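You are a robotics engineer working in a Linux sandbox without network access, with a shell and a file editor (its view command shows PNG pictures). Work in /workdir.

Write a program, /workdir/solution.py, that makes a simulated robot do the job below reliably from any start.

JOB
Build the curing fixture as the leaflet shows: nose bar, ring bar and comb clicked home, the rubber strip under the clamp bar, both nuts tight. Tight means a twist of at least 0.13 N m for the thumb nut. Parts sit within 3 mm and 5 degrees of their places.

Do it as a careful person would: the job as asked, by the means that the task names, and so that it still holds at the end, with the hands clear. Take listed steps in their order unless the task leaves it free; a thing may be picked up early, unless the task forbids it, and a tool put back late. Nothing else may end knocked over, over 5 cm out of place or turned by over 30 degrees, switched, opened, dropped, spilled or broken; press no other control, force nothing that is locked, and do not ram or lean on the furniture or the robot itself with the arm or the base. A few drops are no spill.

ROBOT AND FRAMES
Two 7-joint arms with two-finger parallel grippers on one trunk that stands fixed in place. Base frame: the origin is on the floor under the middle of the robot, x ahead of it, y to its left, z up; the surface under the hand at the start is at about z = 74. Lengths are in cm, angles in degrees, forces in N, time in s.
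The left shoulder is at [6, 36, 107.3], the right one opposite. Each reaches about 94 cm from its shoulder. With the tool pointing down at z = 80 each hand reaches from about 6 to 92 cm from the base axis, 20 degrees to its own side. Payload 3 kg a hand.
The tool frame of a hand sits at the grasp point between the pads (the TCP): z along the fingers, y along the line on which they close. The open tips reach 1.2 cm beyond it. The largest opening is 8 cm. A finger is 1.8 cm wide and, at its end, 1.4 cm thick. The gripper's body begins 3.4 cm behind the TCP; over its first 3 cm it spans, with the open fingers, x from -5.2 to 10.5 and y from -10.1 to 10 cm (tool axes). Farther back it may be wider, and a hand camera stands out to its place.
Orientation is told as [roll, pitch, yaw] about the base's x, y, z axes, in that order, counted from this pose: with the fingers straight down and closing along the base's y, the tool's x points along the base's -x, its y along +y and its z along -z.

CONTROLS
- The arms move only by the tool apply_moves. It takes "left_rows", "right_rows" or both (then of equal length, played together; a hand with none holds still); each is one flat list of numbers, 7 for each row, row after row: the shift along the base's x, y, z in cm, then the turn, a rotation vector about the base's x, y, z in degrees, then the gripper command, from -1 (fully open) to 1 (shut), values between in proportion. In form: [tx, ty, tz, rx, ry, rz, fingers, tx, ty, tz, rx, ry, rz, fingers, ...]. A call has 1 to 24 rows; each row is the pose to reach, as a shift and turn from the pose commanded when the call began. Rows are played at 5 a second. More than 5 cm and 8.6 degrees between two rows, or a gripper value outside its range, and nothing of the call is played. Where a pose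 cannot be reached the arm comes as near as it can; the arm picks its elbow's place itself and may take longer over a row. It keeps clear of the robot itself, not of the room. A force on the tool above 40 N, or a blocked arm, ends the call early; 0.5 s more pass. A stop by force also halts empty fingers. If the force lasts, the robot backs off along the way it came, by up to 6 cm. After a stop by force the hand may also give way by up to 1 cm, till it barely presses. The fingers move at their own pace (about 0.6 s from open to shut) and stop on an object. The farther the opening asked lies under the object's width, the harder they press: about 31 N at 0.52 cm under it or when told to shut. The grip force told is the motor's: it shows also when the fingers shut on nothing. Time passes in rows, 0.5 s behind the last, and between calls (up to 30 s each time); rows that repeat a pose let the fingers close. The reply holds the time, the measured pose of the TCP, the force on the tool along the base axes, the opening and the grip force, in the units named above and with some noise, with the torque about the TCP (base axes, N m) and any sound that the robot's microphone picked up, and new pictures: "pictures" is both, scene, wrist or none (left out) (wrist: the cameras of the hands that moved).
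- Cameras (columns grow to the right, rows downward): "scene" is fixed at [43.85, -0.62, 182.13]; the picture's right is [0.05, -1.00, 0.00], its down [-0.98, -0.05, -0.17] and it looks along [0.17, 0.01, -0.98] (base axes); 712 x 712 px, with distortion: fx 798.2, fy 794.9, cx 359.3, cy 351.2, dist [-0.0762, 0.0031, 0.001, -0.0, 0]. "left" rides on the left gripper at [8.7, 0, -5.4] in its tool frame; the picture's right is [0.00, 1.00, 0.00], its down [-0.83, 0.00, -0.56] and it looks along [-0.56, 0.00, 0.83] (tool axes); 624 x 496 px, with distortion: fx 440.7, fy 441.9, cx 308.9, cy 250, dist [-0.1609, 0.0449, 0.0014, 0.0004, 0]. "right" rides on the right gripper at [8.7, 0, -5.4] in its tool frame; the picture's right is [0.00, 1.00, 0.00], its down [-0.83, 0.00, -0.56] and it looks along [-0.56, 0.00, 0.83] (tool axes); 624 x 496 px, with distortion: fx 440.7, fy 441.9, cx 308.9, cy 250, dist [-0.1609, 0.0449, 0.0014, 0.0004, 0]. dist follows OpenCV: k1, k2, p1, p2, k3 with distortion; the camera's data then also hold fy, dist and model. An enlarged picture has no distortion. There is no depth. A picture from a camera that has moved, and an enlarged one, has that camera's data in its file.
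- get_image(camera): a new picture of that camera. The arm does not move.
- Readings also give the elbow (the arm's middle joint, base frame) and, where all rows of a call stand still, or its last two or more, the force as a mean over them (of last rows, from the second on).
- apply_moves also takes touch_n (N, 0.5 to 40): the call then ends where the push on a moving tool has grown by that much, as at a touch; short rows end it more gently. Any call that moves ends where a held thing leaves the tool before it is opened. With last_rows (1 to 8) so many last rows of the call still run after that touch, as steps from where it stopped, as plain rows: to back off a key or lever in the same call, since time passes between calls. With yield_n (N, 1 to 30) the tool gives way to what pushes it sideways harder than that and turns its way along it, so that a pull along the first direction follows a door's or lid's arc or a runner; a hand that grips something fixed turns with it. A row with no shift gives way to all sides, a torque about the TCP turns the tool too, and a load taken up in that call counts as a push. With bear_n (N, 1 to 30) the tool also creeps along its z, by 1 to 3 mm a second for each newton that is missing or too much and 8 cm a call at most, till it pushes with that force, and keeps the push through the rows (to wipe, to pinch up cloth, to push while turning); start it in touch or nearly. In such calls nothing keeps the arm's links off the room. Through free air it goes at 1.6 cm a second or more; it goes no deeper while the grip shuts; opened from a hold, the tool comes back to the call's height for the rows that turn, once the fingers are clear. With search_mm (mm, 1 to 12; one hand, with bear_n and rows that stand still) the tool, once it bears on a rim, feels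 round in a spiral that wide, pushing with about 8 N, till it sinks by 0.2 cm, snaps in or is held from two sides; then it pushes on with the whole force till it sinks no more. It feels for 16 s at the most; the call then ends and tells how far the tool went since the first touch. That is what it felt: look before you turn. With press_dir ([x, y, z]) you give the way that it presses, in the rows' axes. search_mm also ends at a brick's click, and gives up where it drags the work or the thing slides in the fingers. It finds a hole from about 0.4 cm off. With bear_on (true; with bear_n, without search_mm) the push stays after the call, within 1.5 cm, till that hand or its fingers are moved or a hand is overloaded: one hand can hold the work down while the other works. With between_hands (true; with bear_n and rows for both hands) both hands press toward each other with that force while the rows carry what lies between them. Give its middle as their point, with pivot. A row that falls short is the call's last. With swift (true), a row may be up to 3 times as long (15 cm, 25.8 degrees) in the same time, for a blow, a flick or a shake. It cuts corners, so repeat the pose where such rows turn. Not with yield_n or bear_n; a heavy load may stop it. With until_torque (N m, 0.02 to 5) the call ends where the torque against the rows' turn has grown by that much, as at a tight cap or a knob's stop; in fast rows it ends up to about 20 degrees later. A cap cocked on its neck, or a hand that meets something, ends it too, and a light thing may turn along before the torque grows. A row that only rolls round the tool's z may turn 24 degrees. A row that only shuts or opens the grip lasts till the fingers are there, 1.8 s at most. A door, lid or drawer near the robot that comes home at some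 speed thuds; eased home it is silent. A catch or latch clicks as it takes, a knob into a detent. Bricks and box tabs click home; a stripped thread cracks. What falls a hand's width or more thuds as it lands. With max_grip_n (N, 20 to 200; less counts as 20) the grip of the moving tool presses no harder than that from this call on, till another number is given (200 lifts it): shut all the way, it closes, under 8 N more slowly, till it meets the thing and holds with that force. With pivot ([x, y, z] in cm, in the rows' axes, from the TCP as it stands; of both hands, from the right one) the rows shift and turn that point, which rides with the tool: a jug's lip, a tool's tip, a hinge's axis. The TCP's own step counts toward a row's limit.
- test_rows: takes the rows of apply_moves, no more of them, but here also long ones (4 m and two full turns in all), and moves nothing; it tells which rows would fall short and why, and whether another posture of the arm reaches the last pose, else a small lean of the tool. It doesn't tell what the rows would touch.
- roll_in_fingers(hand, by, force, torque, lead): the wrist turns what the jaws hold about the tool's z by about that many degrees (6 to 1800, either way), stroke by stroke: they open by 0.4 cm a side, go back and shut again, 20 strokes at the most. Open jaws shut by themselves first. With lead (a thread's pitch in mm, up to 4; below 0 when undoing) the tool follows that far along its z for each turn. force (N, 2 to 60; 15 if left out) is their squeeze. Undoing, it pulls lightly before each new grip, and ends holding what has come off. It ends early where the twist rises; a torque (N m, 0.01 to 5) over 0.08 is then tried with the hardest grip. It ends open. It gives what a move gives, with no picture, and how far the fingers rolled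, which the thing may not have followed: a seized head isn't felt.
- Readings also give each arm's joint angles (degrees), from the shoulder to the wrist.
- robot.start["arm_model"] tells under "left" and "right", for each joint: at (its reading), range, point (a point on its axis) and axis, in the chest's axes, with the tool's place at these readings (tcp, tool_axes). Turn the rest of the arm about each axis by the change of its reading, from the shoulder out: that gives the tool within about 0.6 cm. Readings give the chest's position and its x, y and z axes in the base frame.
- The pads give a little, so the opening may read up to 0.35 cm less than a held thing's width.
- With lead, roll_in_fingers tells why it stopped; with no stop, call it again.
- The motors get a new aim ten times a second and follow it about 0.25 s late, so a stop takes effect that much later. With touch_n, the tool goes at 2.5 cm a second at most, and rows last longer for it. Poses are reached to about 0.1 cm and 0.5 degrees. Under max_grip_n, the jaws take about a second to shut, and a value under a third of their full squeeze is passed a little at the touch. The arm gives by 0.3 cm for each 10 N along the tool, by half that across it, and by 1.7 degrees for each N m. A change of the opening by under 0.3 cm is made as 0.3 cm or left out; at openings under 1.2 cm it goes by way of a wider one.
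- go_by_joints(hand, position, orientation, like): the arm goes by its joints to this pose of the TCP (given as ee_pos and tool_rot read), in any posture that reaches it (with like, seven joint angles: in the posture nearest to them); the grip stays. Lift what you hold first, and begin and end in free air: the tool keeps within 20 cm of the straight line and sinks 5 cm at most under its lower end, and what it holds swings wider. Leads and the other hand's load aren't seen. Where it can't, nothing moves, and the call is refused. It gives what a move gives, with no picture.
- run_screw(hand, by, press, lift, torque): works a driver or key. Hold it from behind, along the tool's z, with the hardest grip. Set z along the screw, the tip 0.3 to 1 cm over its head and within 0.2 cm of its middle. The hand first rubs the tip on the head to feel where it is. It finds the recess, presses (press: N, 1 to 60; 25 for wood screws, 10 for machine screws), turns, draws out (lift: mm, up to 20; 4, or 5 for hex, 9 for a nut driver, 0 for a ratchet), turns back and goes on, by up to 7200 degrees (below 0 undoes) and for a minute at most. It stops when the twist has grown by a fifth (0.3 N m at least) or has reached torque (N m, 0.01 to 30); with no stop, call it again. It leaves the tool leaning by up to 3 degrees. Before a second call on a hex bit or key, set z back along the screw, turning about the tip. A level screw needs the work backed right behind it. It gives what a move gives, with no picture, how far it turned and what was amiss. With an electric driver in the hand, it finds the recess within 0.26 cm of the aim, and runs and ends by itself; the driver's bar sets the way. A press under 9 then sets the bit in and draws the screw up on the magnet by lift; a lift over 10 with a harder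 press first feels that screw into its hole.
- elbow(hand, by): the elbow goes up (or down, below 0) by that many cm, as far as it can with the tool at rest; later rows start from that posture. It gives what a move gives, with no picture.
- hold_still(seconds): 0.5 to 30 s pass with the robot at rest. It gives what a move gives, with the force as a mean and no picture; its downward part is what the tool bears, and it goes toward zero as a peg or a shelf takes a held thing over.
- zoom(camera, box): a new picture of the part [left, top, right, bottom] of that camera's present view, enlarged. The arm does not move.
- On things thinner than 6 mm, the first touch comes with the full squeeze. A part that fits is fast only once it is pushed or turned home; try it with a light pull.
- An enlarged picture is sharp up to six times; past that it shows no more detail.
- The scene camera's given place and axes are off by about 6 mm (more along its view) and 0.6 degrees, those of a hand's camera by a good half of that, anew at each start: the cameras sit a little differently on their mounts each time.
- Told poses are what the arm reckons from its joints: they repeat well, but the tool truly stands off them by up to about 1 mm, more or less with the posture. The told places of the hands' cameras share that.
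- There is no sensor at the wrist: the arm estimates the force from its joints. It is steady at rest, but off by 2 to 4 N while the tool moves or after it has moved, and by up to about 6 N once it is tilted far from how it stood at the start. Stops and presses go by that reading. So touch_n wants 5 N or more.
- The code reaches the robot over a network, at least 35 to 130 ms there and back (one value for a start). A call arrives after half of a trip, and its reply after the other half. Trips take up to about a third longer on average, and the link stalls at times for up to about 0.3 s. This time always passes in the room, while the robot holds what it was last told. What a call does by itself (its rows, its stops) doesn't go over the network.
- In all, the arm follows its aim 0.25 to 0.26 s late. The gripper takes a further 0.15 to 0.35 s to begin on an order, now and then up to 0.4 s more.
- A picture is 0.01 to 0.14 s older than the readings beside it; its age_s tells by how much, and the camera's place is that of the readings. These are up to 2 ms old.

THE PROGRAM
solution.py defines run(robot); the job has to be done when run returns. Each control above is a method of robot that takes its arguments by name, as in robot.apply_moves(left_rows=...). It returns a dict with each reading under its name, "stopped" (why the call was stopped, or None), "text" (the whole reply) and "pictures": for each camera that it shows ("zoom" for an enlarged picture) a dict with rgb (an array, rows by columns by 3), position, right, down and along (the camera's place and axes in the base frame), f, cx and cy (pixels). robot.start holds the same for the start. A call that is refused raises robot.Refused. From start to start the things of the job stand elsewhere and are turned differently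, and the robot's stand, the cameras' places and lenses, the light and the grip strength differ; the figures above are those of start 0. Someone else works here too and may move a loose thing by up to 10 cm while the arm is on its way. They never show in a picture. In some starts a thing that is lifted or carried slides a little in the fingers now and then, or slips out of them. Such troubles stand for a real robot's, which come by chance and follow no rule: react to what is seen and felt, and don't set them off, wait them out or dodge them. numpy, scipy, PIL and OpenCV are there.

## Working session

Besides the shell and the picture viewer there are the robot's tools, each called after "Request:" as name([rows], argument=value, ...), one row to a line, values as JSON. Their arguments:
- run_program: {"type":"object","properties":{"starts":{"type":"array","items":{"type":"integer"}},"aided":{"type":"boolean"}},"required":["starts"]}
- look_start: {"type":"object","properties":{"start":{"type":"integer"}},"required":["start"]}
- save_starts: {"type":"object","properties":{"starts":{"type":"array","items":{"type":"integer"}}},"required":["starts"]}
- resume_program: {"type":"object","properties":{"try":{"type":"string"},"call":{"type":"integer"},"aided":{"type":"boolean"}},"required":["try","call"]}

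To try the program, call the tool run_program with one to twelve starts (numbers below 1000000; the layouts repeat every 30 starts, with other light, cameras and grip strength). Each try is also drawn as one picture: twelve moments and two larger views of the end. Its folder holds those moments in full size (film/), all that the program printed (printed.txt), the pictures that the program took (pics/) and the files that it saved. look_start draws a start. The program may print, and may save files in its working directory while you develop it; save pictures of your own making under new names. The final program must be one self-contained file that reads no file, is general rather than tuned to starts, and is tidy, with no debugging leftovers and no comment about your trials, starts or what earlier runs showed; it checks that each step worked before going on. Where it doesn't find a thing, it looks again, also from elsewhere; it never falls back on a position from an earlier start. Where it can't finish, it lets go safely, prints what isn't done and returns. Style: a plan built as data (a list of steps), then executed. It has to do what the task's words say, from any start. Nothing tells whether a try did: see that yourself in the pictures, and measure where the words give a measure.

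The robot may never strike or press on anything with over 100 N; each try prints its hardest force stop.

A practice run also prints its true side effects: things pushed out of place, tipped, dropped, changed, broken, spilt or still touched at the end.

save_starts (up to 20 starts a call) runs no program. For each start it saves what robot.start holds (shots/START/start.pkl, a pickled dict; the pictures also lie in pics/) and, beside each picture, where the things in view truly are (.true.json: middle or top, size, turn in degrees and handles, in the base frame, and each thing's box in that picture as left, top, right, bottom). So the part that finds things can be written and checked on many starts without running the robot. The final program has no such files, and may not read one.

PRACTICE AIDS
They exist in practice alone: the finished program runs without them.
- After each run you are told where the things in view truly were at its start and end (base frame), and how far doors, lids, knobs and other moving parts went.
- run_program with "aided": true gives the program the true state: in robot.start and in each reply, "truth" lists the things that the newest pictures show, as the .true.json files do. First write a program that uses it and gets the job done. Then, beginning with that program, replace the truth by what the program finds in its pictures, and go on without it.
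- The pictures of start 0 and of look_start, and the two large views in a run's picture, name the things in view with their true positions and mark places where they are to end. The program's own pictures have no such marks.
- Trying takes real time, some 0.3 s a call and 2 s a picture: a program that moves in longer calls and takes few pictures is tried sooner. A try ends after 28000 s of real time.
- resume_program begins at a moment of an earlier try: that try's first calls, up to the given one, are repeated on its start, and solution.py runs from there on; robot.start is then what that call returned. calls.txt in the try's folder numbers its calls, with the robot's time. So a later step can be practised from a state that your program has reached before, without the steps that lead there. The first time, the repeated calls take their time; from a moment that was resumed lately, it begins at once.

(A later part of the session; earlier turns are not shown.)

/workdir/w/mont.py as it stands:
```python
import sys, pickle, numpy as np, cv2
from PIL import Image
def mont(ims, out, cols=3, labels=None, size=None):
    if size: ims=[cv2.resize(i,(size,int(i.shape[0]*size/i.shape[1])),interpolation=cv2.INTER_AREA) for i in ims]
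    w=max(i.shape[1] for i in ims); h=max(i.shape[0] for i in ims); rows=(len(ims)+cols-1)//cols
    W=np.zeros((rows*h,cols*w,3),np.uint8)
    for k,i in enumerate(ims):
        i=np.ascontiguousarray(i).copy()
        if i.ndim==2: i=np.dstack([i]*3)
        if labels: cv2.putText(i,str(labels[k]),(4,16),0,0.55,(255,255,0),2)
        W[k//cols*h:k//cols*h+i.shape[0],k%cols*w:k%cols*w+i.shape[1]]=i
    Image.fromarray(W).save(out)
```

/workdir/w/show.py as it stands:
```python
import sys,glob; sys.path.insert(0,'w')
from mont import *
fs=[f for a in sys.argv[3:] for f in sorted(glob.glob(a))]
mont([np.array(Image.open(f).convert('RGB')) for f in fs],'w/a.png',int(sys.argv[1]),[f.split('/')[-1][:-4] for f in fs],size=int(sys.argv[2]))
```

Request:
run_program(starts=[3,7])

```text
start 3: the program ran to its end; ended at 586 s after 390 calls; force stops 0; side effects: none; picture: runs/021_start3/film.png
truly, at the start (base frame, cm): fixture plate middle [65.6, -0.8, 76.6], turned 103.0 degrees; rubber strip middle [43.9, 7.8, 74.4], turned 62.0 degrees; clamp bar middle [63.3, 16.4, 74.4], turned 81.0 degrees; slotted nose bar middle [55.1, -29.3, 74.4], turned -75.0 degrees; brass ring bar middle [50.6, -2.3, 74.4], turned 13.0 degrees; cord comb middle [41.9, -10.0, 74.5], turned 134.0 degrees; thumb nut middle [56.0, -15.6, 74.7], turned 85.0 degrees; thumb nut middle [59.5, -10.4, 74.7], turned 15.0 degrees; leaflet middle [89.1, -9.5, 87.3], turned -101.0 degrees; blue connector middle [64.0, 38.0, 77.2], turned -90.0 degrees; beige connector middle [64.0, 41.2, 77.2], turned -90.0 degrees; blue connector middle [64.0, 44.4, 77.2], turned -90.0 degrees; teal connector middle [64.0, 47.6, 77.2], turned -90.0 degrees; connector rack middle [64.0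, 46.0, 74.8], turned -90.0 degrees
truly, at the end (base frame, cm): fixture plate middle [52.2, -0.3, 76.6], turned 179.0 degrees; clamp bar middle [63.3, 16.4, 74.4], turned 81.0 degrees; slotted nose bar middle [52.1, -5.0, 77.3], turned 179.0 degrees; brass ring bar middle [52.2, -0.9, 77.4], turned -178.0 degrees; cord comb middle [41.9, -10.0, 74.5], turned 134.0 degrees; thumb nut middle [56.0, -15.6, 74.7], turned 85.0 degrees; thumb nut middle [59.5, -10.4, 74.7], turned 15.0 degrees; blue connector middle [64.0, 38.0, 77.2], turned -90.0 degrees; connector rack middle [64.0, 46.0, 74.8], turned -90.0 degrees
[192s #138]   the plate is not where it was
[245s #175]   the ring bar is nowhere to be seen
[296s #210]   the ring bar is nowhere to be seen
[349s #246]   the ring bar is nowhere to be seen
[409s #282]   the ring bar is nowhere to be seen
[465s #318]   the ring bar is nowhere to be seen
[523s #353]   the ring bar is nowhere to be seen
[582s #389]   the ring bar is nowhere to be seen
[586s #390] Stopped: the ring bar is nowhere to be seen. Not done: lay the ring bar on its pins; click the ring bar home; stand the comb in its pocket; click the comb home; lay the rubber strip over the studs; lay the clamp bar on the strip; set the first nut on its stud; run the first nut down; set the second nut on its stud; run the second nut down; tighten the first nut; tighten the second nut; try the first nut again; take the hands clear

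start 7: the program ran to its end; ended at 1099 s after 540 calls; force stops 0; side effects: none; picture: runs/021_start7/film.png
truly, at the start (base frame, cm): fixture plate middle [60.4, 2.3, 76.6], turned 178.0 degrees; rubber strip middle [62.6, 31.0, 74.4], turned 21.0 degrees; clamp bar middle [46.1, 10.4, 74.4], turned -14.0 degrees; slotted nose bar middle [56.9, -25.1, 74.4], turned 115.0 degrees; brass ring bar middle [69.2, 13.7, 74.4], turned -102.0 degrees; cord comb middle [38.0, 2.1, 74.5], turned -37.0 degrees; thumb nut middle [58.1, -13.7, 74.7], turned 147.0 degrees; thumb nut middle [52.0, -11.3, 74.7], turned -93.0 degrees; blue connector middle [59.0, 48.0, 77.2], turned -90.0 degrees; beige connector middle [59.0, 51.2, 77.2], turned -90.0 degrees; blue connector middle [59.0, 54.4, 77.2], turned -90.0 degrees; connector rack middle [59.0, 56.0, 74.8], turned -90.0 degrees; holder knob middle [68.5, 60.0, 75.4], turned -90.0 degrees; leaflet middle [85.4, 1.2, 87.3], turned -95.0 degrees
truly, at the end (base frame, cm): fixture plate middle [56.3, 0.1, 76.6], turned 179.0 degrees; rubber strip middle [56.4, 4.9, 77.1], turned -1.0 degrees; clamp bar middle [56.4, 4.9, 77.9], turned 0.0 degrees; slotted nose bar middle [56.2, -4.7, 77.2], turned -1.0 degrees; brass ring bar middle [56.3, -1.5, 77.2], turned -1.0 degrees; cord comb middle [56.3, 1.5, 77.7], turned 179.0 degrees; thumb nut middle [60.5, 4.8, 79.0], turned 29.0 degrees; thumb nut middle [52.1, 4.9, 79.0], turned -176.0 degrees
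[136s #96]  LEANT ['the right forearm leant on something, up to 68 N']
[136s #96]   the right arm was stopped: stopped in row 14 (right hand): the arm was blocked; the commanded pose is now the measured one
[138s #97]  LEANT ['the right forearm leant on something, up to 39 N']
[138s #97]   the right arm was stopped: stopped in row 4 (right hand): the arm was blocked; the commanded pose is now the measured one
[140s #98]  LEANT ['the right forearm leant on something, up to 33 N']
[140s #98]   the right arm was stopped: stopped in row 3 (right hand): the arm was blocked; the commanded pose is now the measured one
[142s #99]  LEANT ['the right forearm leant on something, up to 44 N']
[142s #99]   the right arm was stopped: stopped in row 3 (right hand): the arm was blocked (forearm on something outside); the commanded pose is now the measured one
[268s #188]   the comb has slid in the fingers
[327s #222]   the comb is not where it was
[1099s #540] The fixture is built.
```

```bash
cd /workdir && cut -c1-215 runs/021_start7/log.txt | sed -n '11,175p' | grep -v "step ended $"
```

```text
stand the plate where both hands reach it
  [29s #24] site (56.20,0.20,76.70 h0.0) []
  [29s #24] grip plate left (array([  0.  ,  -1.4 ,   1.35,   0.  ,  -0.  , 180.  ]), 73, np.float64(55.1))
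  [36s #27] sight plate 0 0.83 (60.13,2.02,76.70 h177.3) moved [ 0.29  0.59 -0.58] o001
  [42s #33] take left plate w 1.7 pose [  0.    -1.36  -1.35  -0.    -0.   179.69] seen-pose [-0.01  0.01  0.05  0.2   1.29 -0.12] True
  [43s #34] put_down left plate (56.19,1.56,78.05 h-179.7)
  [49s #37] note plate 0 0.00 (56.19,0.22,76.70 h-179.9) True
  [50s #38] site (56.20,0.20,76.70 h0.0) []
check the left camera against the plate
  [63s #46] mount left [ 0.09  0.24 -0.07  0.06  0.44 -0.37] (56.40,0.09,76.70 h-179.3)
check the right camera against the plate
  [89s #57] mount right [ 0.12  0.06  0.54 -0.1  -0.52 -0.23] (56.42,0.20,76.70 h-179.4)
lay the nose bar on its pins
  [89s #57] grip nose bar right (array([ 0.,  0.,  1., -0., -0.,  0.]), 57, np.float64(44.8))
  [94s #59] sight nose bar 0 0.86 (56.84,-25.05,74.45 h114.6) moved [-0.14  0.17 -0.02] o002
  [102s #66] take right nose bar w 1.92 pose [ 0.07 -0.   -0.94 -0.   -0.    0.1 ] seen-pose [-0.03 -0.01  0.05  0.01  0.15  0.02] True
  [109s #71] load nose bar slide [ 0.07  0.1  -0.03 -0.07 -0.09 -0.76] 0.90 corr [ 0.05  0.1  -0.71] o003
  [109s #71] sight plate 0 0.95 (56.56,0.37,76.70 h-179.3) moved [-0.14 -0.16  0.13] o004
  [111s #75] load nose bar slide [ 0.07  0.06 -0.12 -0.06  0.74 -1.36] 0.86 corr [-0.01  0.06  0.76] o005
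  [111s #75] sight plate 0 0.96 (56.39,0.29,76.70 h-179.3) moved [0.13 0.05 0.01] o006
  [114s #78] lower right (56.38,-4.65,78.26 h-179.4) mouth 0.53
  [116s #79] apply_moves right {'bear_n': 10} pos [56.4, -4.66, 78.28] F [-1.7, -1.3, 7.6] w 1.92   
  [117s #80] lowered to [-0.02 -0.01 -0.02  0.31 -0.    0.37]
  [121s #84] sight plate 0 0.84 (56.42,0.22,76.70 h-179.4) moved [ 0.01  0.09 -0.13] o007
click the nose bar home
  [122s #86] sight plate 0 0.81 (56.40,0.27,76.70 h-179.3) moved [ 0.03 -0.05  0.04] o008
  [131s #94] apply_moves right {} pos [56.51, -4.51, 78.81] F [-8.0, -1.2, 24.3] w 0.0  snap 
lay the ring bar on its pins
  [132s #95] grip ring bar None None
 LEANT ['the right forearm leant on something, up to 68 N']
  [136s #96] POSTURE right [48.5, -29.9, -41.2, 147.7, -23.4, 57.9, 23.8] [3.2, -47.39, 137.79] [46.0, -32.01, 103.07]
  [136s #96] apply_moves right {} pos [46.0, -32.01, 103.07] F [1.2, -1.1, -4.0] w 0.0   stopped in row 14 (right hand): the arm was blocked; the commanded pose is now the measure
  the right arm was stopped: stopped in row 14 (right hand): the arm was blocked; the commanded pose is now the measured one
 LEANT ['the right forearm leant on something, up to 39 N']
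  [138s #97] POSTURE right [46.4, -32.9, -40.5, 147.6, -24.4, 60.8, 22.6] [1.7, -48.3, 137.19] [45.44, -33.57, 104.44]
  [138s #97] apply_moves right {} pos [45.44, -33.57, 104.44] F [-0.8, -1.0, -0.1] w 0.0   stopped in row 4 (right hand): the arm was blocked; the commanded pose is now the measured
  the right arm was stopped: stopped in row 4 (right hand): the arm was blocked; the commanded pose is now the measured one
 LEANT ['the right forearm leant on something, up to 33 N']
  [140s #98] apply_moves right {} pos [45.32, -33.83, 104.58] F [-0.1, -0.1, 0.2] w 0.0   stopped in row 3 (right hand): the arm was blocked; the commanded pose is now the measured
  the right arm was stopped: stopped in row 3 (right hand): the arm was blocked; the commanded pose is now the measured one
 LEANT ['the right forearm leant on something, up to 44 N']
  [142s #99] apply_moves right {} pos [44.35, -36.53, 106.72] F [-0.3, -1.0, -1.3] w 0.0   stopped in row 3 (right hand): the arm was blocked (forearm on something outside); the com
  the right arm was stopped: stopped in row 3 (right hand): the arm was blocked (forearm on something outside); the commanded pose is now the measured one
  [143s #100] POSTURE right [34.8, -36.9, -34.0, 146.5, -21.3, 66.5, 15.3] [-2.41, -47.51, 136.7] [43.96, -37.95, 107.99]
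  [143s #100] grip ring bar None None
  [147s #102] sight ring bar 0 0.95 (69.26,13.52,74.45 h77.4) moved [ 0.24 -0.54  0.27] o009
  [161s #113] note plate 0 0.84 (56.27,0.21,76.70 h-179.4) True
  [161s #114] note ring bar 0 1.00 (63.40,15.00,74.45 h77.1) True
  [161s #114] grip ring bar left (array([  0.,   0.,   1.,   0.,  -0., 180.]), -38, np.float64(53.5))
  [167s #116] sight ring bar 0 0.99 (63.44,14.85,74.45 h77.3) moved [-0.13 -0.08  0.16] o010
  [175s #123] take left ring bar w 1.11 pose [   0.02   -0.02   -1.06   -0.     -0.   -179.95] seen-pose [ 0.    0.   -0.   -0.06 -0.02  0.  ] True
  [182s #128] load ring bar slide [ 0.13  0.14  0.03 -0.08 -0.29 -0.07] 0.99 corr [ 0.09  0.14 -0.07] o011
  [182s #128] sight plate 0 0.98 (56.53,0.01,76.70 h-179.7) moved [-0.26  0.2  -0.25] o012
  [183s #131] load ring bar slide [ 0.12  0.12  0.04 -0.06 -0.33 -0.07] 0.99 corr [-0.01 -0.03 -0.02] o013
  [183s #131] sight plate 0 0.98 (56.51,0.04,76.70 h-179.7) moved [-0.04 -0.03 -0.06] o014
  [184s #132] lower left (56.54,-1.43,78.45 h-179.6) mouth 0.53
  [187s #133] apply_moves left {'bear_n': 10} pos [56.6, -1.45, 78.37] F [-1.5, 1.9, 9.2] w 1.11   
  [187s #134] lowered to [-0.06 -0.02  0.08  0.21 -0.04 -0.15]
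  [192s #138] sight plate 0 0.89 (56.38,-0.15,76.70 h-179.5) moved [0.08 0.19 0.13] o015
click the ring bar home
  [201s #141] sight plate 0 0.83 (56.38,0.02,76.70 h-179.4) moved [-0.03 -0.17  0.08] o016
  [210s #151] apply_moves right {} pos [56.43, -1.52, 78.78] F [-9.1, -5.4, 28.7] w 0.0  snap 
stand the comb in its pocket
  [211s #152] grip comb right (array([ 0. ,  0. ,  0.9, -0. , -0. ,  0. ]), 47, np.float64(42.0))
  [218s #155] sight comb -90 0.73 (37.94,2.12,74.55 h142.9) moved [-0.25 -0.46  0.38] o017
  [226s #162] take right comb w 1.7 pose [ 0.07 -0.02 -0.86  0.    0.   -0.2 ] seen-pose [ 0.02 -0.   -0.01  0.03 -0.42  0.03] True
  [229s #165] load comb slide [ 0.07  0.03 -0.04  0.03  0.19  0.25] 0.92 corr [0.04 0.04 0.22] o018
  [252s #181] take right comb w 1.04 pose [ 0.01  0.01 -1.19  0.   -0.   -0.32] seen-pose [-0.08 -0.01  0.06  0.03  0.4   0.01] True
  [268s #188] load comb slide [ 0.3   0.03 -0.22  0.01 -1.33  0.37] 0.60 corr [0. 0. 0.] o019
  the comb has slid in the fingers
  [305s #212] note plate 0 0.84 (56.19,-0.09,76.70 h-179.3) True
  [305s #212] put_down right comb (41.20,-10.00,76.09 h-98.5)
  [317s #216] note comb 0 0.00 (41.22,-9.98,74.90 h81.1) False
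  [321s #220] note comb 90 0.76 (41.58,-9.98,74.55 h81.3) True
  [321s #220] grip comb right (array([ 0. ,  0. ,  0.9,  0. , -0. ,  0. ]), 0, np.float64(37.0))
  [327s #222] sight comb 90 0.49 (41.58,-9.98,74.55 h81.3) moved [0. 0. 0.] o020
  the comb is not where it was
  [336s #227] note comb 0 0.94 (41.31,-10.59,74.90 h81.3) True
  [336s #227] grip comb right (array([ 0.  ,  0.  ,  1.15,  0.  , -0.  ,  0.  ]), 1, np.float64(36.3))
  [341s #229] sight comb 0 0.89 (41.28,-9.88,74.90 h81.3) moved [ 0.7   0.13 -0.05] o021
  [350s #236] take right comb w 1.04 pose [ 0.08  0.03 -1.17  0.    0.    0.13] seen-pose [-0.16 -0.    0.11  0.04  0.58 -0.42] True
  [383s #259] note plate 0 0.84 (56.19,-0.09,76.70 h-179.3) True
  [394s #263] load comb slide [ 0.01  0.11  0.02  0.01 -0.07  0.42] 0.82 corr [ 0.04  0.08 -0.65] o022
  [394s #263] sight plate 0 0.97 (56.33,0.04,76.70 h-179.4) moved [-0.14 -0.13 -0.1 ] o023
  [397s #267] load comb slide [ 0.04  0.08 -0.01 -0.03 -0.16 -0.52] 0.88 corr [-0.01 -0.01 -0.26] o024
  [397s #267] sight plate 0 0.98 (56.33,0.06,76.70 h-179.5) moved [ 0.01 -0.03 -0.11] o025
  [399s #269] lower right (56.24,1.38,78.92 h-178.7) mouth 0.42
  [401s #270] apply_moves right {'bear_n': 10} pos [56.34, 1.37, 78.93] F [-2.7, -2.5, 8.6] w 1.04   
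  [402s #271] lowered to [-0.1  -0.01 -0.01 -0.07 -0.12  0.31]
  [406s #275] sight plate 0 0.90 (56.30,0.02,76.70 h-179.4) moved [0.05 0.06 0.09] o026
click the comb home
  [415s #278] sight plate 0 0.91 (56.40,-0.17,76.70 h-179.4) moved [-0.05  0.17 -0.07] o027
  [421s #284] apply_moves left {} pos [56.37, 1.13, 79.76] F [-7.7, 5.6, 20.5] w 0.0  snap 
lay the rubber strip over the studs
  [422s #285] grip rubber strip left (array([ 0.  ,  0.  ,  1.05,  0.  , -0.  ,  0.  ]), 71, np.float64(49.0))
  [426s #287] sight rubber strip 0 0.75 (62.52,30.88,74.40 h20.7) moved [0.41 0.28 0.53] o028
  [433s #294] take left rubber strip w 1.41 pose [ 0.1  -0.13 -1.19 -0.   -0.    0.14] seen-pose [ 0.09  0.   -0.1  -0.04 -1.05  0.09] True
  [439s #299] load rubber strip slide [ 0.04 -0.02  0.05 -0.02 -0.1  -0.19] 0.91 corr [ 0.05 -0.02 -0.12] o029
  [439s #299] sight plate 0 0.89 (56.42,-0.21,76.70 h-179.4) moved [-0.04  0.05  0.07] o030
  [441s #302] load rubber strip slide [ 0.01 -0.01  0.04 -0.02 -0.11 -0.2 ] 0.91 corr [-0.03  0.01 -0.04] o031
  [441s #302] sight plate 0 0.89 (56.38,-0.18,76.70 h-179.4) moved [ 0.01 -0.01  0.06] o032
  [442s #303] lower left (56.19,4.67,78.33 h-179.4) mouth 2.44
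  [446s #304] apply_moves left {'bear_n': 10} pos [56.21, 4.59, 78.32] F [-2.8, 2.5, 10.6] w 1.41   
  [447s #305] lowered to [-0.02 -0.08  0.01 -0.09 -0.13 -0.07]
  [452s #310] sight plate 0 0.88 (56.37,-0.24,76.70 h-179.4) moved [-0.01  0.07 -0.  ] o033
lay the clamp bar on the strip
  [452s #310] grip clamp bar left (array([  0.  ,   0.  ,   1.05,   0.  ,  -0.  , 180.  ]), 63, np.float64(40.2))
  [454s #312] sight clamp bar 0 0.99 (46.02,10.45,74.40 h166.0) moved [-0.25 -0.4   0.61] o034
  [462s #319] take left clamp bar w 1.48 pose [  0.14  -0.09  -1.07  -0.    -0.   179.73] seen-pose [ 0.02  0.    0.05  0.01  0.2  -0.02] True
  [466s #324] load clamp bar slide [ 0.06  0.02  0.01 -0.01 -0.34 -0.08] 1.00 corr [ 0.04  0.02 -0.04] o035
  [466s #324] sight plate 0 0.87 (56.38,-0.29,76.70 h-179.4) moved [-0.02  0.05 -0.02] o036
  [469s #328] load clamp bar slide [ 0.08  0.04 -0.02  0.   -0.4  -0.03] 0.98 corr [ 0.03  0.02 -0.01] o037
  [469s #328] sight plate 0 0.87 (56.26,-0.30,76.70 h-179.4) moved [ 0.1   0.01 -0.02] o038
  [472s #331] lower left (56.18,4.51,78.97 h-179.1) mouth 1.64
  [475s #332] apply_moves left {'bear_n': 10} pos [56.25, 4.5, 78.98] F [-2.0, 3.0, 9.3] w 1.48   
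  [476s #333] lowered to [-0.07 -0.01 -0.02  0.2  -0.02 -0.25]
  [482s #337] sight plate 0 0.77 (56.39,-0.30,76.70 h-179.4) moved [-0.09 -0.02  0.05] o039
set the first nut on its stud
  [482s #337] grip thumb nut right (array([  0.  ,   0.  ,   1.05,  -0.  ,  -0.  , -20.  ]), 2, np.float64(48.7))
  [489s #340] sight thumb nut 0 0.61 (58.07,-13.54,74.70 h70.0) moved [ 0.35 -0.29  0.  ] o040
  [496s #346] take right thumb nut w 1.78 pose [-0.07  0.03 -1.06 -0.    0.    0.  ] seen-pose [-0.02  0.    0.01 -0.05 -0.13 -0.  ] True
  [501s #351] load thumb nut slide [ 0.09  0.   -0.08 -0.03  0.9   0.  ] 0.97 corr [-0.01  0.01 -0.  ] o041
  [501s #351] sight plate 0 0.81 (56.32,-0.10,76.70 h-179.2) moved [ 0.06 -0.19  0.24] o042
  [502s #353] load thumb nut slide [ 0.1   0.   -0.09 -0.03  0.94 -0.  ] 0.92 corr [-0.01  0.   -0.  ] o043
  [502s #353] sight plate 0 0.79 (56.31,-0.08,76.70 h-179.2) moved [-0.01 -0.01 -0.07] o044
  [505s #356] lower right (60.49,4.76,80.55 h-100.9) mouth 0.34
  [507s #357] apply_moves right {'bear_n': 10} pos [60.45, 4.78, 80.57] F [-4.9, -0.6, 9.4] w 1.78   
  [508s #358] lowered to [-0.01  0.04 -0.02  0.21  0.3  -0.02]
  [513s #362] sight plate 0 0.70 (56.30,-0.02,76.70 h-178.6) moved [-0.   -0.06  0.49] o045
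run the first nut down
  [515s #364] sight plate 0 0.65 (56.31,-0.01,76.70 h-179.0) moved [ 0.01 -0.03 -0.09] o046
  [515s #364] nut foot 2.117
  [582s #368] roll_in_fingers right {'hand': 'right', 'by': 1800, 'force': 15, 'torque': 0.1, 'lead': 0.8} pos [60.39, 4.77, 80.35] F [0.1, 1.5, -1.5] w 2.81 1040.0  
  [588s #371] sight plate 0 0.65 (56.24,0.12,76.70 h-179.5) moved [ 0.07 -0.14 -0.44] o047
  [588s #371] nut foot 1.893
  [656s #377] roll_in_fingers right {'hand': 'right', 'by': np.float64(1230.5453191386464), 'force': 15, 'torque': 0.1, 'lead': 0.8} pos [60.45, 4.63, 80.07] F [1.8, 2.2, 0.0] w 2.81 1040.0  
  [664s #380] sight plate 0 0.72 (56.21,0.17,76.70 h179.2) moved [ 0.03 -0.07 -1.38] o048
  [664s #380] nut foot 1.665
  [685s #386] roll_in_fingers right {'hand': 'right', 'by': np.float64(201.39157695625903), 'force': 15, 'torque': 0.1, 'lead': 0.8} pos [60.46, 4.64, 80.02] F [0.3, -0.3, -2.1] w 2.81 101.0  the twist at the wrist 
set the second nut on its stud
  [686s #387] grip thumb nut right (array([ 0.  ,  0.  ,  1.05,  0.  , -0.  , 80.  ]), 7, np.float64(44.8))
  [690s #389] sight thumb nut 0 0.67 (51.97,-11.19,74.70 h80.0) moved [-0.04 -0.02  0.  ] o049
  [696s #394] take right thumb nut w 1.78 pose [-0.    0.03 -1.08  0.    0.    0.  ] seen-pose [ 0.01  0.   -0.   -0.04 -0.51 -0.  ] True
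  [701s #399] load thumb nut slide [-0.02 -0.02 -0.    0.07  0.3  -0.  ] 1.00 corr [-0.02 -0.02 -0.  ] o050
  [701s #399] sight plate 0 0.70 (56.19,0.08,76.70 h179.6) moved [0.02 0.07 0.41] o051
  [702s #401] load thumb nut slide [-0.04 -0.02 -0.06  0.06  0.25  0.  ] 1.00 corr [-0.11 -0.    0.  ] o052
  [702s #401] sight plate 0 0.71 (56.19,-0.00,76.70 h179.6) moved [-0.03  0.08  0.04] o053
  [704s #402] lower right (52.06,4.86,80.57 h-78.9) mouth 0.34
  [706s #403] apply_moves right {'bear_n': 10} pos [52.0, 4.99, 80.56] F [-4.8, 0.2, 10.5] w 1.78   
  [707s #404] lowered to [-0.14  0.04  0.01  0.19 -0.2  -0.06]
  [711s #408] sight plate 0 0.62 (56.09,0.10,76.70 h179.0) moved [ 0.13 -0.11 -0.32] o054
```

```bash
cd /workdir && cut -c1-215 runs/021_start3/log.txt | sed -n '/^lay the ring/,+22p'
```

```text
lay the ring bar on its pins
  [158s #110] grip ring bar left (array([  0.,   0.,   1.,   0.,  -0., 180.]), 0, np.float64(31.4))
  [166s #113] sight ring bar 0 1.00 (37.99,15.44,74.45 h103.0) moved [-0.15  0.26  0.39] o010
  [173s #120] take left ring bar w 1.15 pose [  -0.05   -0.02   -1.     -0.      0.   -179.8 ] seen-pose [-0.03  0.   -0.06  0.01 -0.33 -0.02] True
  [179s #125] load ring bar slide [ 0.02 -0.08  0.   -0.   -0.09 -0.1 ] 0.94 corr [ 0.02 -0.08 -0.06] o011
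  [179s #125] sight plate 0 1.00 (52.07,1.78,76.70 h-180.0) moved [ 0.14 -0.1   0.55] o012
  [182s #129] load ring bar slide [-0.01 -0.06  0.03 -0.   -0.06 -0.17] 0.92 corr [-0.05  0.02 -0.03] o013
  [182s #129] sight plate 0 1.00 (52.11,1.78,76.70 h-180.0) moved [-0.01  0.   -0.1 ] o014
  [185s #132] lower left (52.12,0.15,78.36 h-180.0) mouth 0.53
  [187s #133] apply_moves left {'bear_n': 10} pos [52.15, 0.11, 78.32] F [-3.4, 1.6, 9.9] w 1.15   
  [188s #134] lowered to [-0.03 -0.04  0.03 -0.   -0.09  0.01]
  [189s #135] apply_moves left {} pos [52.12, 0.08, 78.33] F [-0.9, -2.1, 1.3] w 1.48  pop 
  [190s #136] apply_moves left {} pos [52.14, 0.09, 81.03] F [1.5, -1.6, -2.4] w 1.48  snap 
  [192s #137] apply_moves left {} pos [52.04, 0.22, 83.45] F [-1.1, -1.1, 0.0] w 7.99  pop 
  [192s #138] sight plate 0 0.33 (52.11,1.79,76.70 h-179.9) moved [0. 0. 0.] o015
  the plate is not where it was
  [200s #143] note plate 0 0.88 (52.36,-0.39,76.70 h178.2) True
  the ring bar is nowhere to be seen
  [250s #179] note plate 0 0.89 (52.35,-0.35,76.70 h178.2) True
  the ring bar is nowhere to be seen
  [302s #214] note plate 0 0.86 (52.31,-0.38,76.70 h178.2) True
  the ring bar is nowhere to be seen
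  [357s #250] note plate 0 0.87 (52.36,-0.37,76.70 h178.2) True
```

```bash
cd /workdir && cut -c1-190 runs/021_start7/log.txt | sed -n '176,260p' | grep -v "step ended $"; cd runs/021_start7; python3 ../../w/show.py 2>/dev/null; cd ../..; R=runs/021_start7; python3 w/show.py 3 624 "$R/o017*" "$R/o019*" "$R/o020*" "$R/o040*" "$R/o043*" "$R/o048*"
```

```text
run the second nut down
  [713s #410] sight plate 0 0.64 (56.11,0.19,76.70 h179.0) moved [-0.01 -0.09  0.12] o055
  [713s #410] nut foot 2.142
  [782s #416] roll_in_fingers right {'hand': 'right', 'by': 1800, 'force': 15, 'torque': 0.1, 'lead': 0.8} pos [51.96, 4.88, 80.28] F [-0.2, 0.8, 0.5] w 2.92 1090.0  
  [791s #420] sight plate 0 0.61 (56.11,0.25,76.70 h178.9) moved [ 0.01 -0.06 -0.02] o056
  [791s #420] nut foot 1.904
  [860s #426] roll_in_fingers right {'hand': 'right', 'by': np.float64(1279.3506818475794), 'force': 15, 'torque': 0.1, 'lead': 0.8} pos [52.01, 4.82, 80.08] F [-1.7, 1.0, 2.5] w 2.92 1090.0
  [870s #430] sight plate 0 0.69 (56.11,0.15,76.70 h179.0) moved [-0.01  0.05 -0.17] o057
  [870s #430] nut foot 1.66
  [887s #435] roll_in_fingers right {'hand': 'right', 'by': np.float64(181.61684155772411), 'force': 15, 'torque': 0.1, 'lead': 0.8} pos [51.97, 4.9, 80.02] F [-0.8, 1.6, -1.9] w 2.92 12.0  
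tighten the first nut
  [903s #440] sight plate 0 0.72 (56.06,0.02,76.70 h179.0) moved [0.05 0.13 0.1 ] o058
  [903s #440] nut foot 1.681
  [907s #442] apply_moves right {'bear_n': 12, 'bear_on': True, 'press_dir': [0, 0, -1]} pos [52.76, -5.12, 79.11] F [-2.8, 0.0, 12.2] w 0.0   
  [907s #443] sight plate 0 0.71 (56.04,0.02,76.70 h179.0) moved [0.03 0.03 0.14] o059
  [907s #443] nut foot 1.688
  [938s #461] apply_moves left {'until_torque': 0.24} pos [60.42, 4.62, 80.08] F [1.6, -2.2, 0.4] w 1.78   stopped in row 3 (left hand): the torque grew by the amount asked; the commanded po
  [946s #465] apply_moves left {'until_torque': 0.24} pos [60.33, 4.66, 80.04] F [-0.3, -0.8, 0.2] w 1.7   stopped in row 11 (left hand): the torque grew by the amount asked; the commanded p
  [952s #469] apply_moves left {'until_torque': 0.24} pos [60.34, 4.67, 80.05] F [1.8, 0.3, 0.3] w 1.7   stopped in row 9 (left hand): the torque grew by the amount asked; the commanded pose
tighten the second nut
  [968s #476] sight plate 0 0.72 (56.16,0.07,76.70 h179.0) moved [-0.11 -0.03  0.12] o060
  [968s #476] nut foot 1.686
  [972s #478] apply_moves right {'bear_n': 12, 'bear_on': True, 'press_dir': [0, 0, -1]} pos [59.47, -5.2, 79.05] F [-2.9, 0.3, 11.8] w 0.0   
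  [972s #479] sight plate 0 0.70 (56.16,0.04,76.70 h179.0) moved [ 0.    0.02 -0.  ] o061
  [972s #479] nut foot 1.69
  [993s #488] apply_moves left {'until_torque': 0.24} pos [52.01, 4.83, 80.03] F [2.3, -1.0, -0.2] w 1.81   stopped in row 15 (left hand): the torque grew by the amount asked; the commanded 
  [1005s #494] apply_moves left {'until_torque': 0.24} pos [52.14, 4.87, 79.95] F [2.2, 0.7, -1.9] w 1.7   stopped in row 18 (left hand): the torque grew by the amount asked; the commanded p
  [1016s #499] apply_moves left {'until_torque': 0.24} pos [52.06, 4.9, 80.08] F [-0.1, 0.8, -1.3] w 1.7   stopped in row 18 (left hand): the torque grew by the amount asked; the commanded p
try the first nut again
  [1032s #506] sight plate 0 0.73 (56.17,0.03,76.70 h179.2) moved [-0.02  0.01  0.3 ] o062
  [1032s #506] nut foot 1.677
  [1036s #508] apply_moves right {'bear_n': 12, 'bear_on': True, 'press_dir': [0, 0, -1]} pos [52.8, -5.15, 79.09] F [-2.3, -1.2, 13.2] w 0.0   
  [1036s #509] sight plate 0 0.72 (56.15,0.03,76.70 h179.3) moved [0.03 0.02 0.17] o063
  [1036s #509] nut foot 1.681
  [1046s #515] apply_moves left {'until_torque': 0.24} pos [60.47, 4.73, 80.05] F [1.7, 0.8, -1.0] w 1.7   stopped in row 9 (left hand): the torque grew by the amount asked; the commanded po
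  [1066s #523] apply_moves left {'until_torque': 0.24} pos [60.39, 4.66, 80.02] F [1.0, -0.9, -1.9] w 1.7   stopped in row 13 (left hand): the torque grew by the amount asked; the commanded 
  [1076s #529] apply_moves left {'until_torque': 0.24} pos [60.36, 4.71, 80.01] F [0.5, -0.5, -0.8] w 1.7   stopped in row 12 (left hand): the torque grew by the amount asked; the commanded 
  [1086s #535] apply_moves left {'until_torque': 0.24} pos [60.32, 4.66, 79.99] F [0.7, -0.7, -1.7] w 1.7   stopped in row 11 (left hand): the torque grew by the amount asked; the commanded 
take the hands clear
The fixture is built.
```

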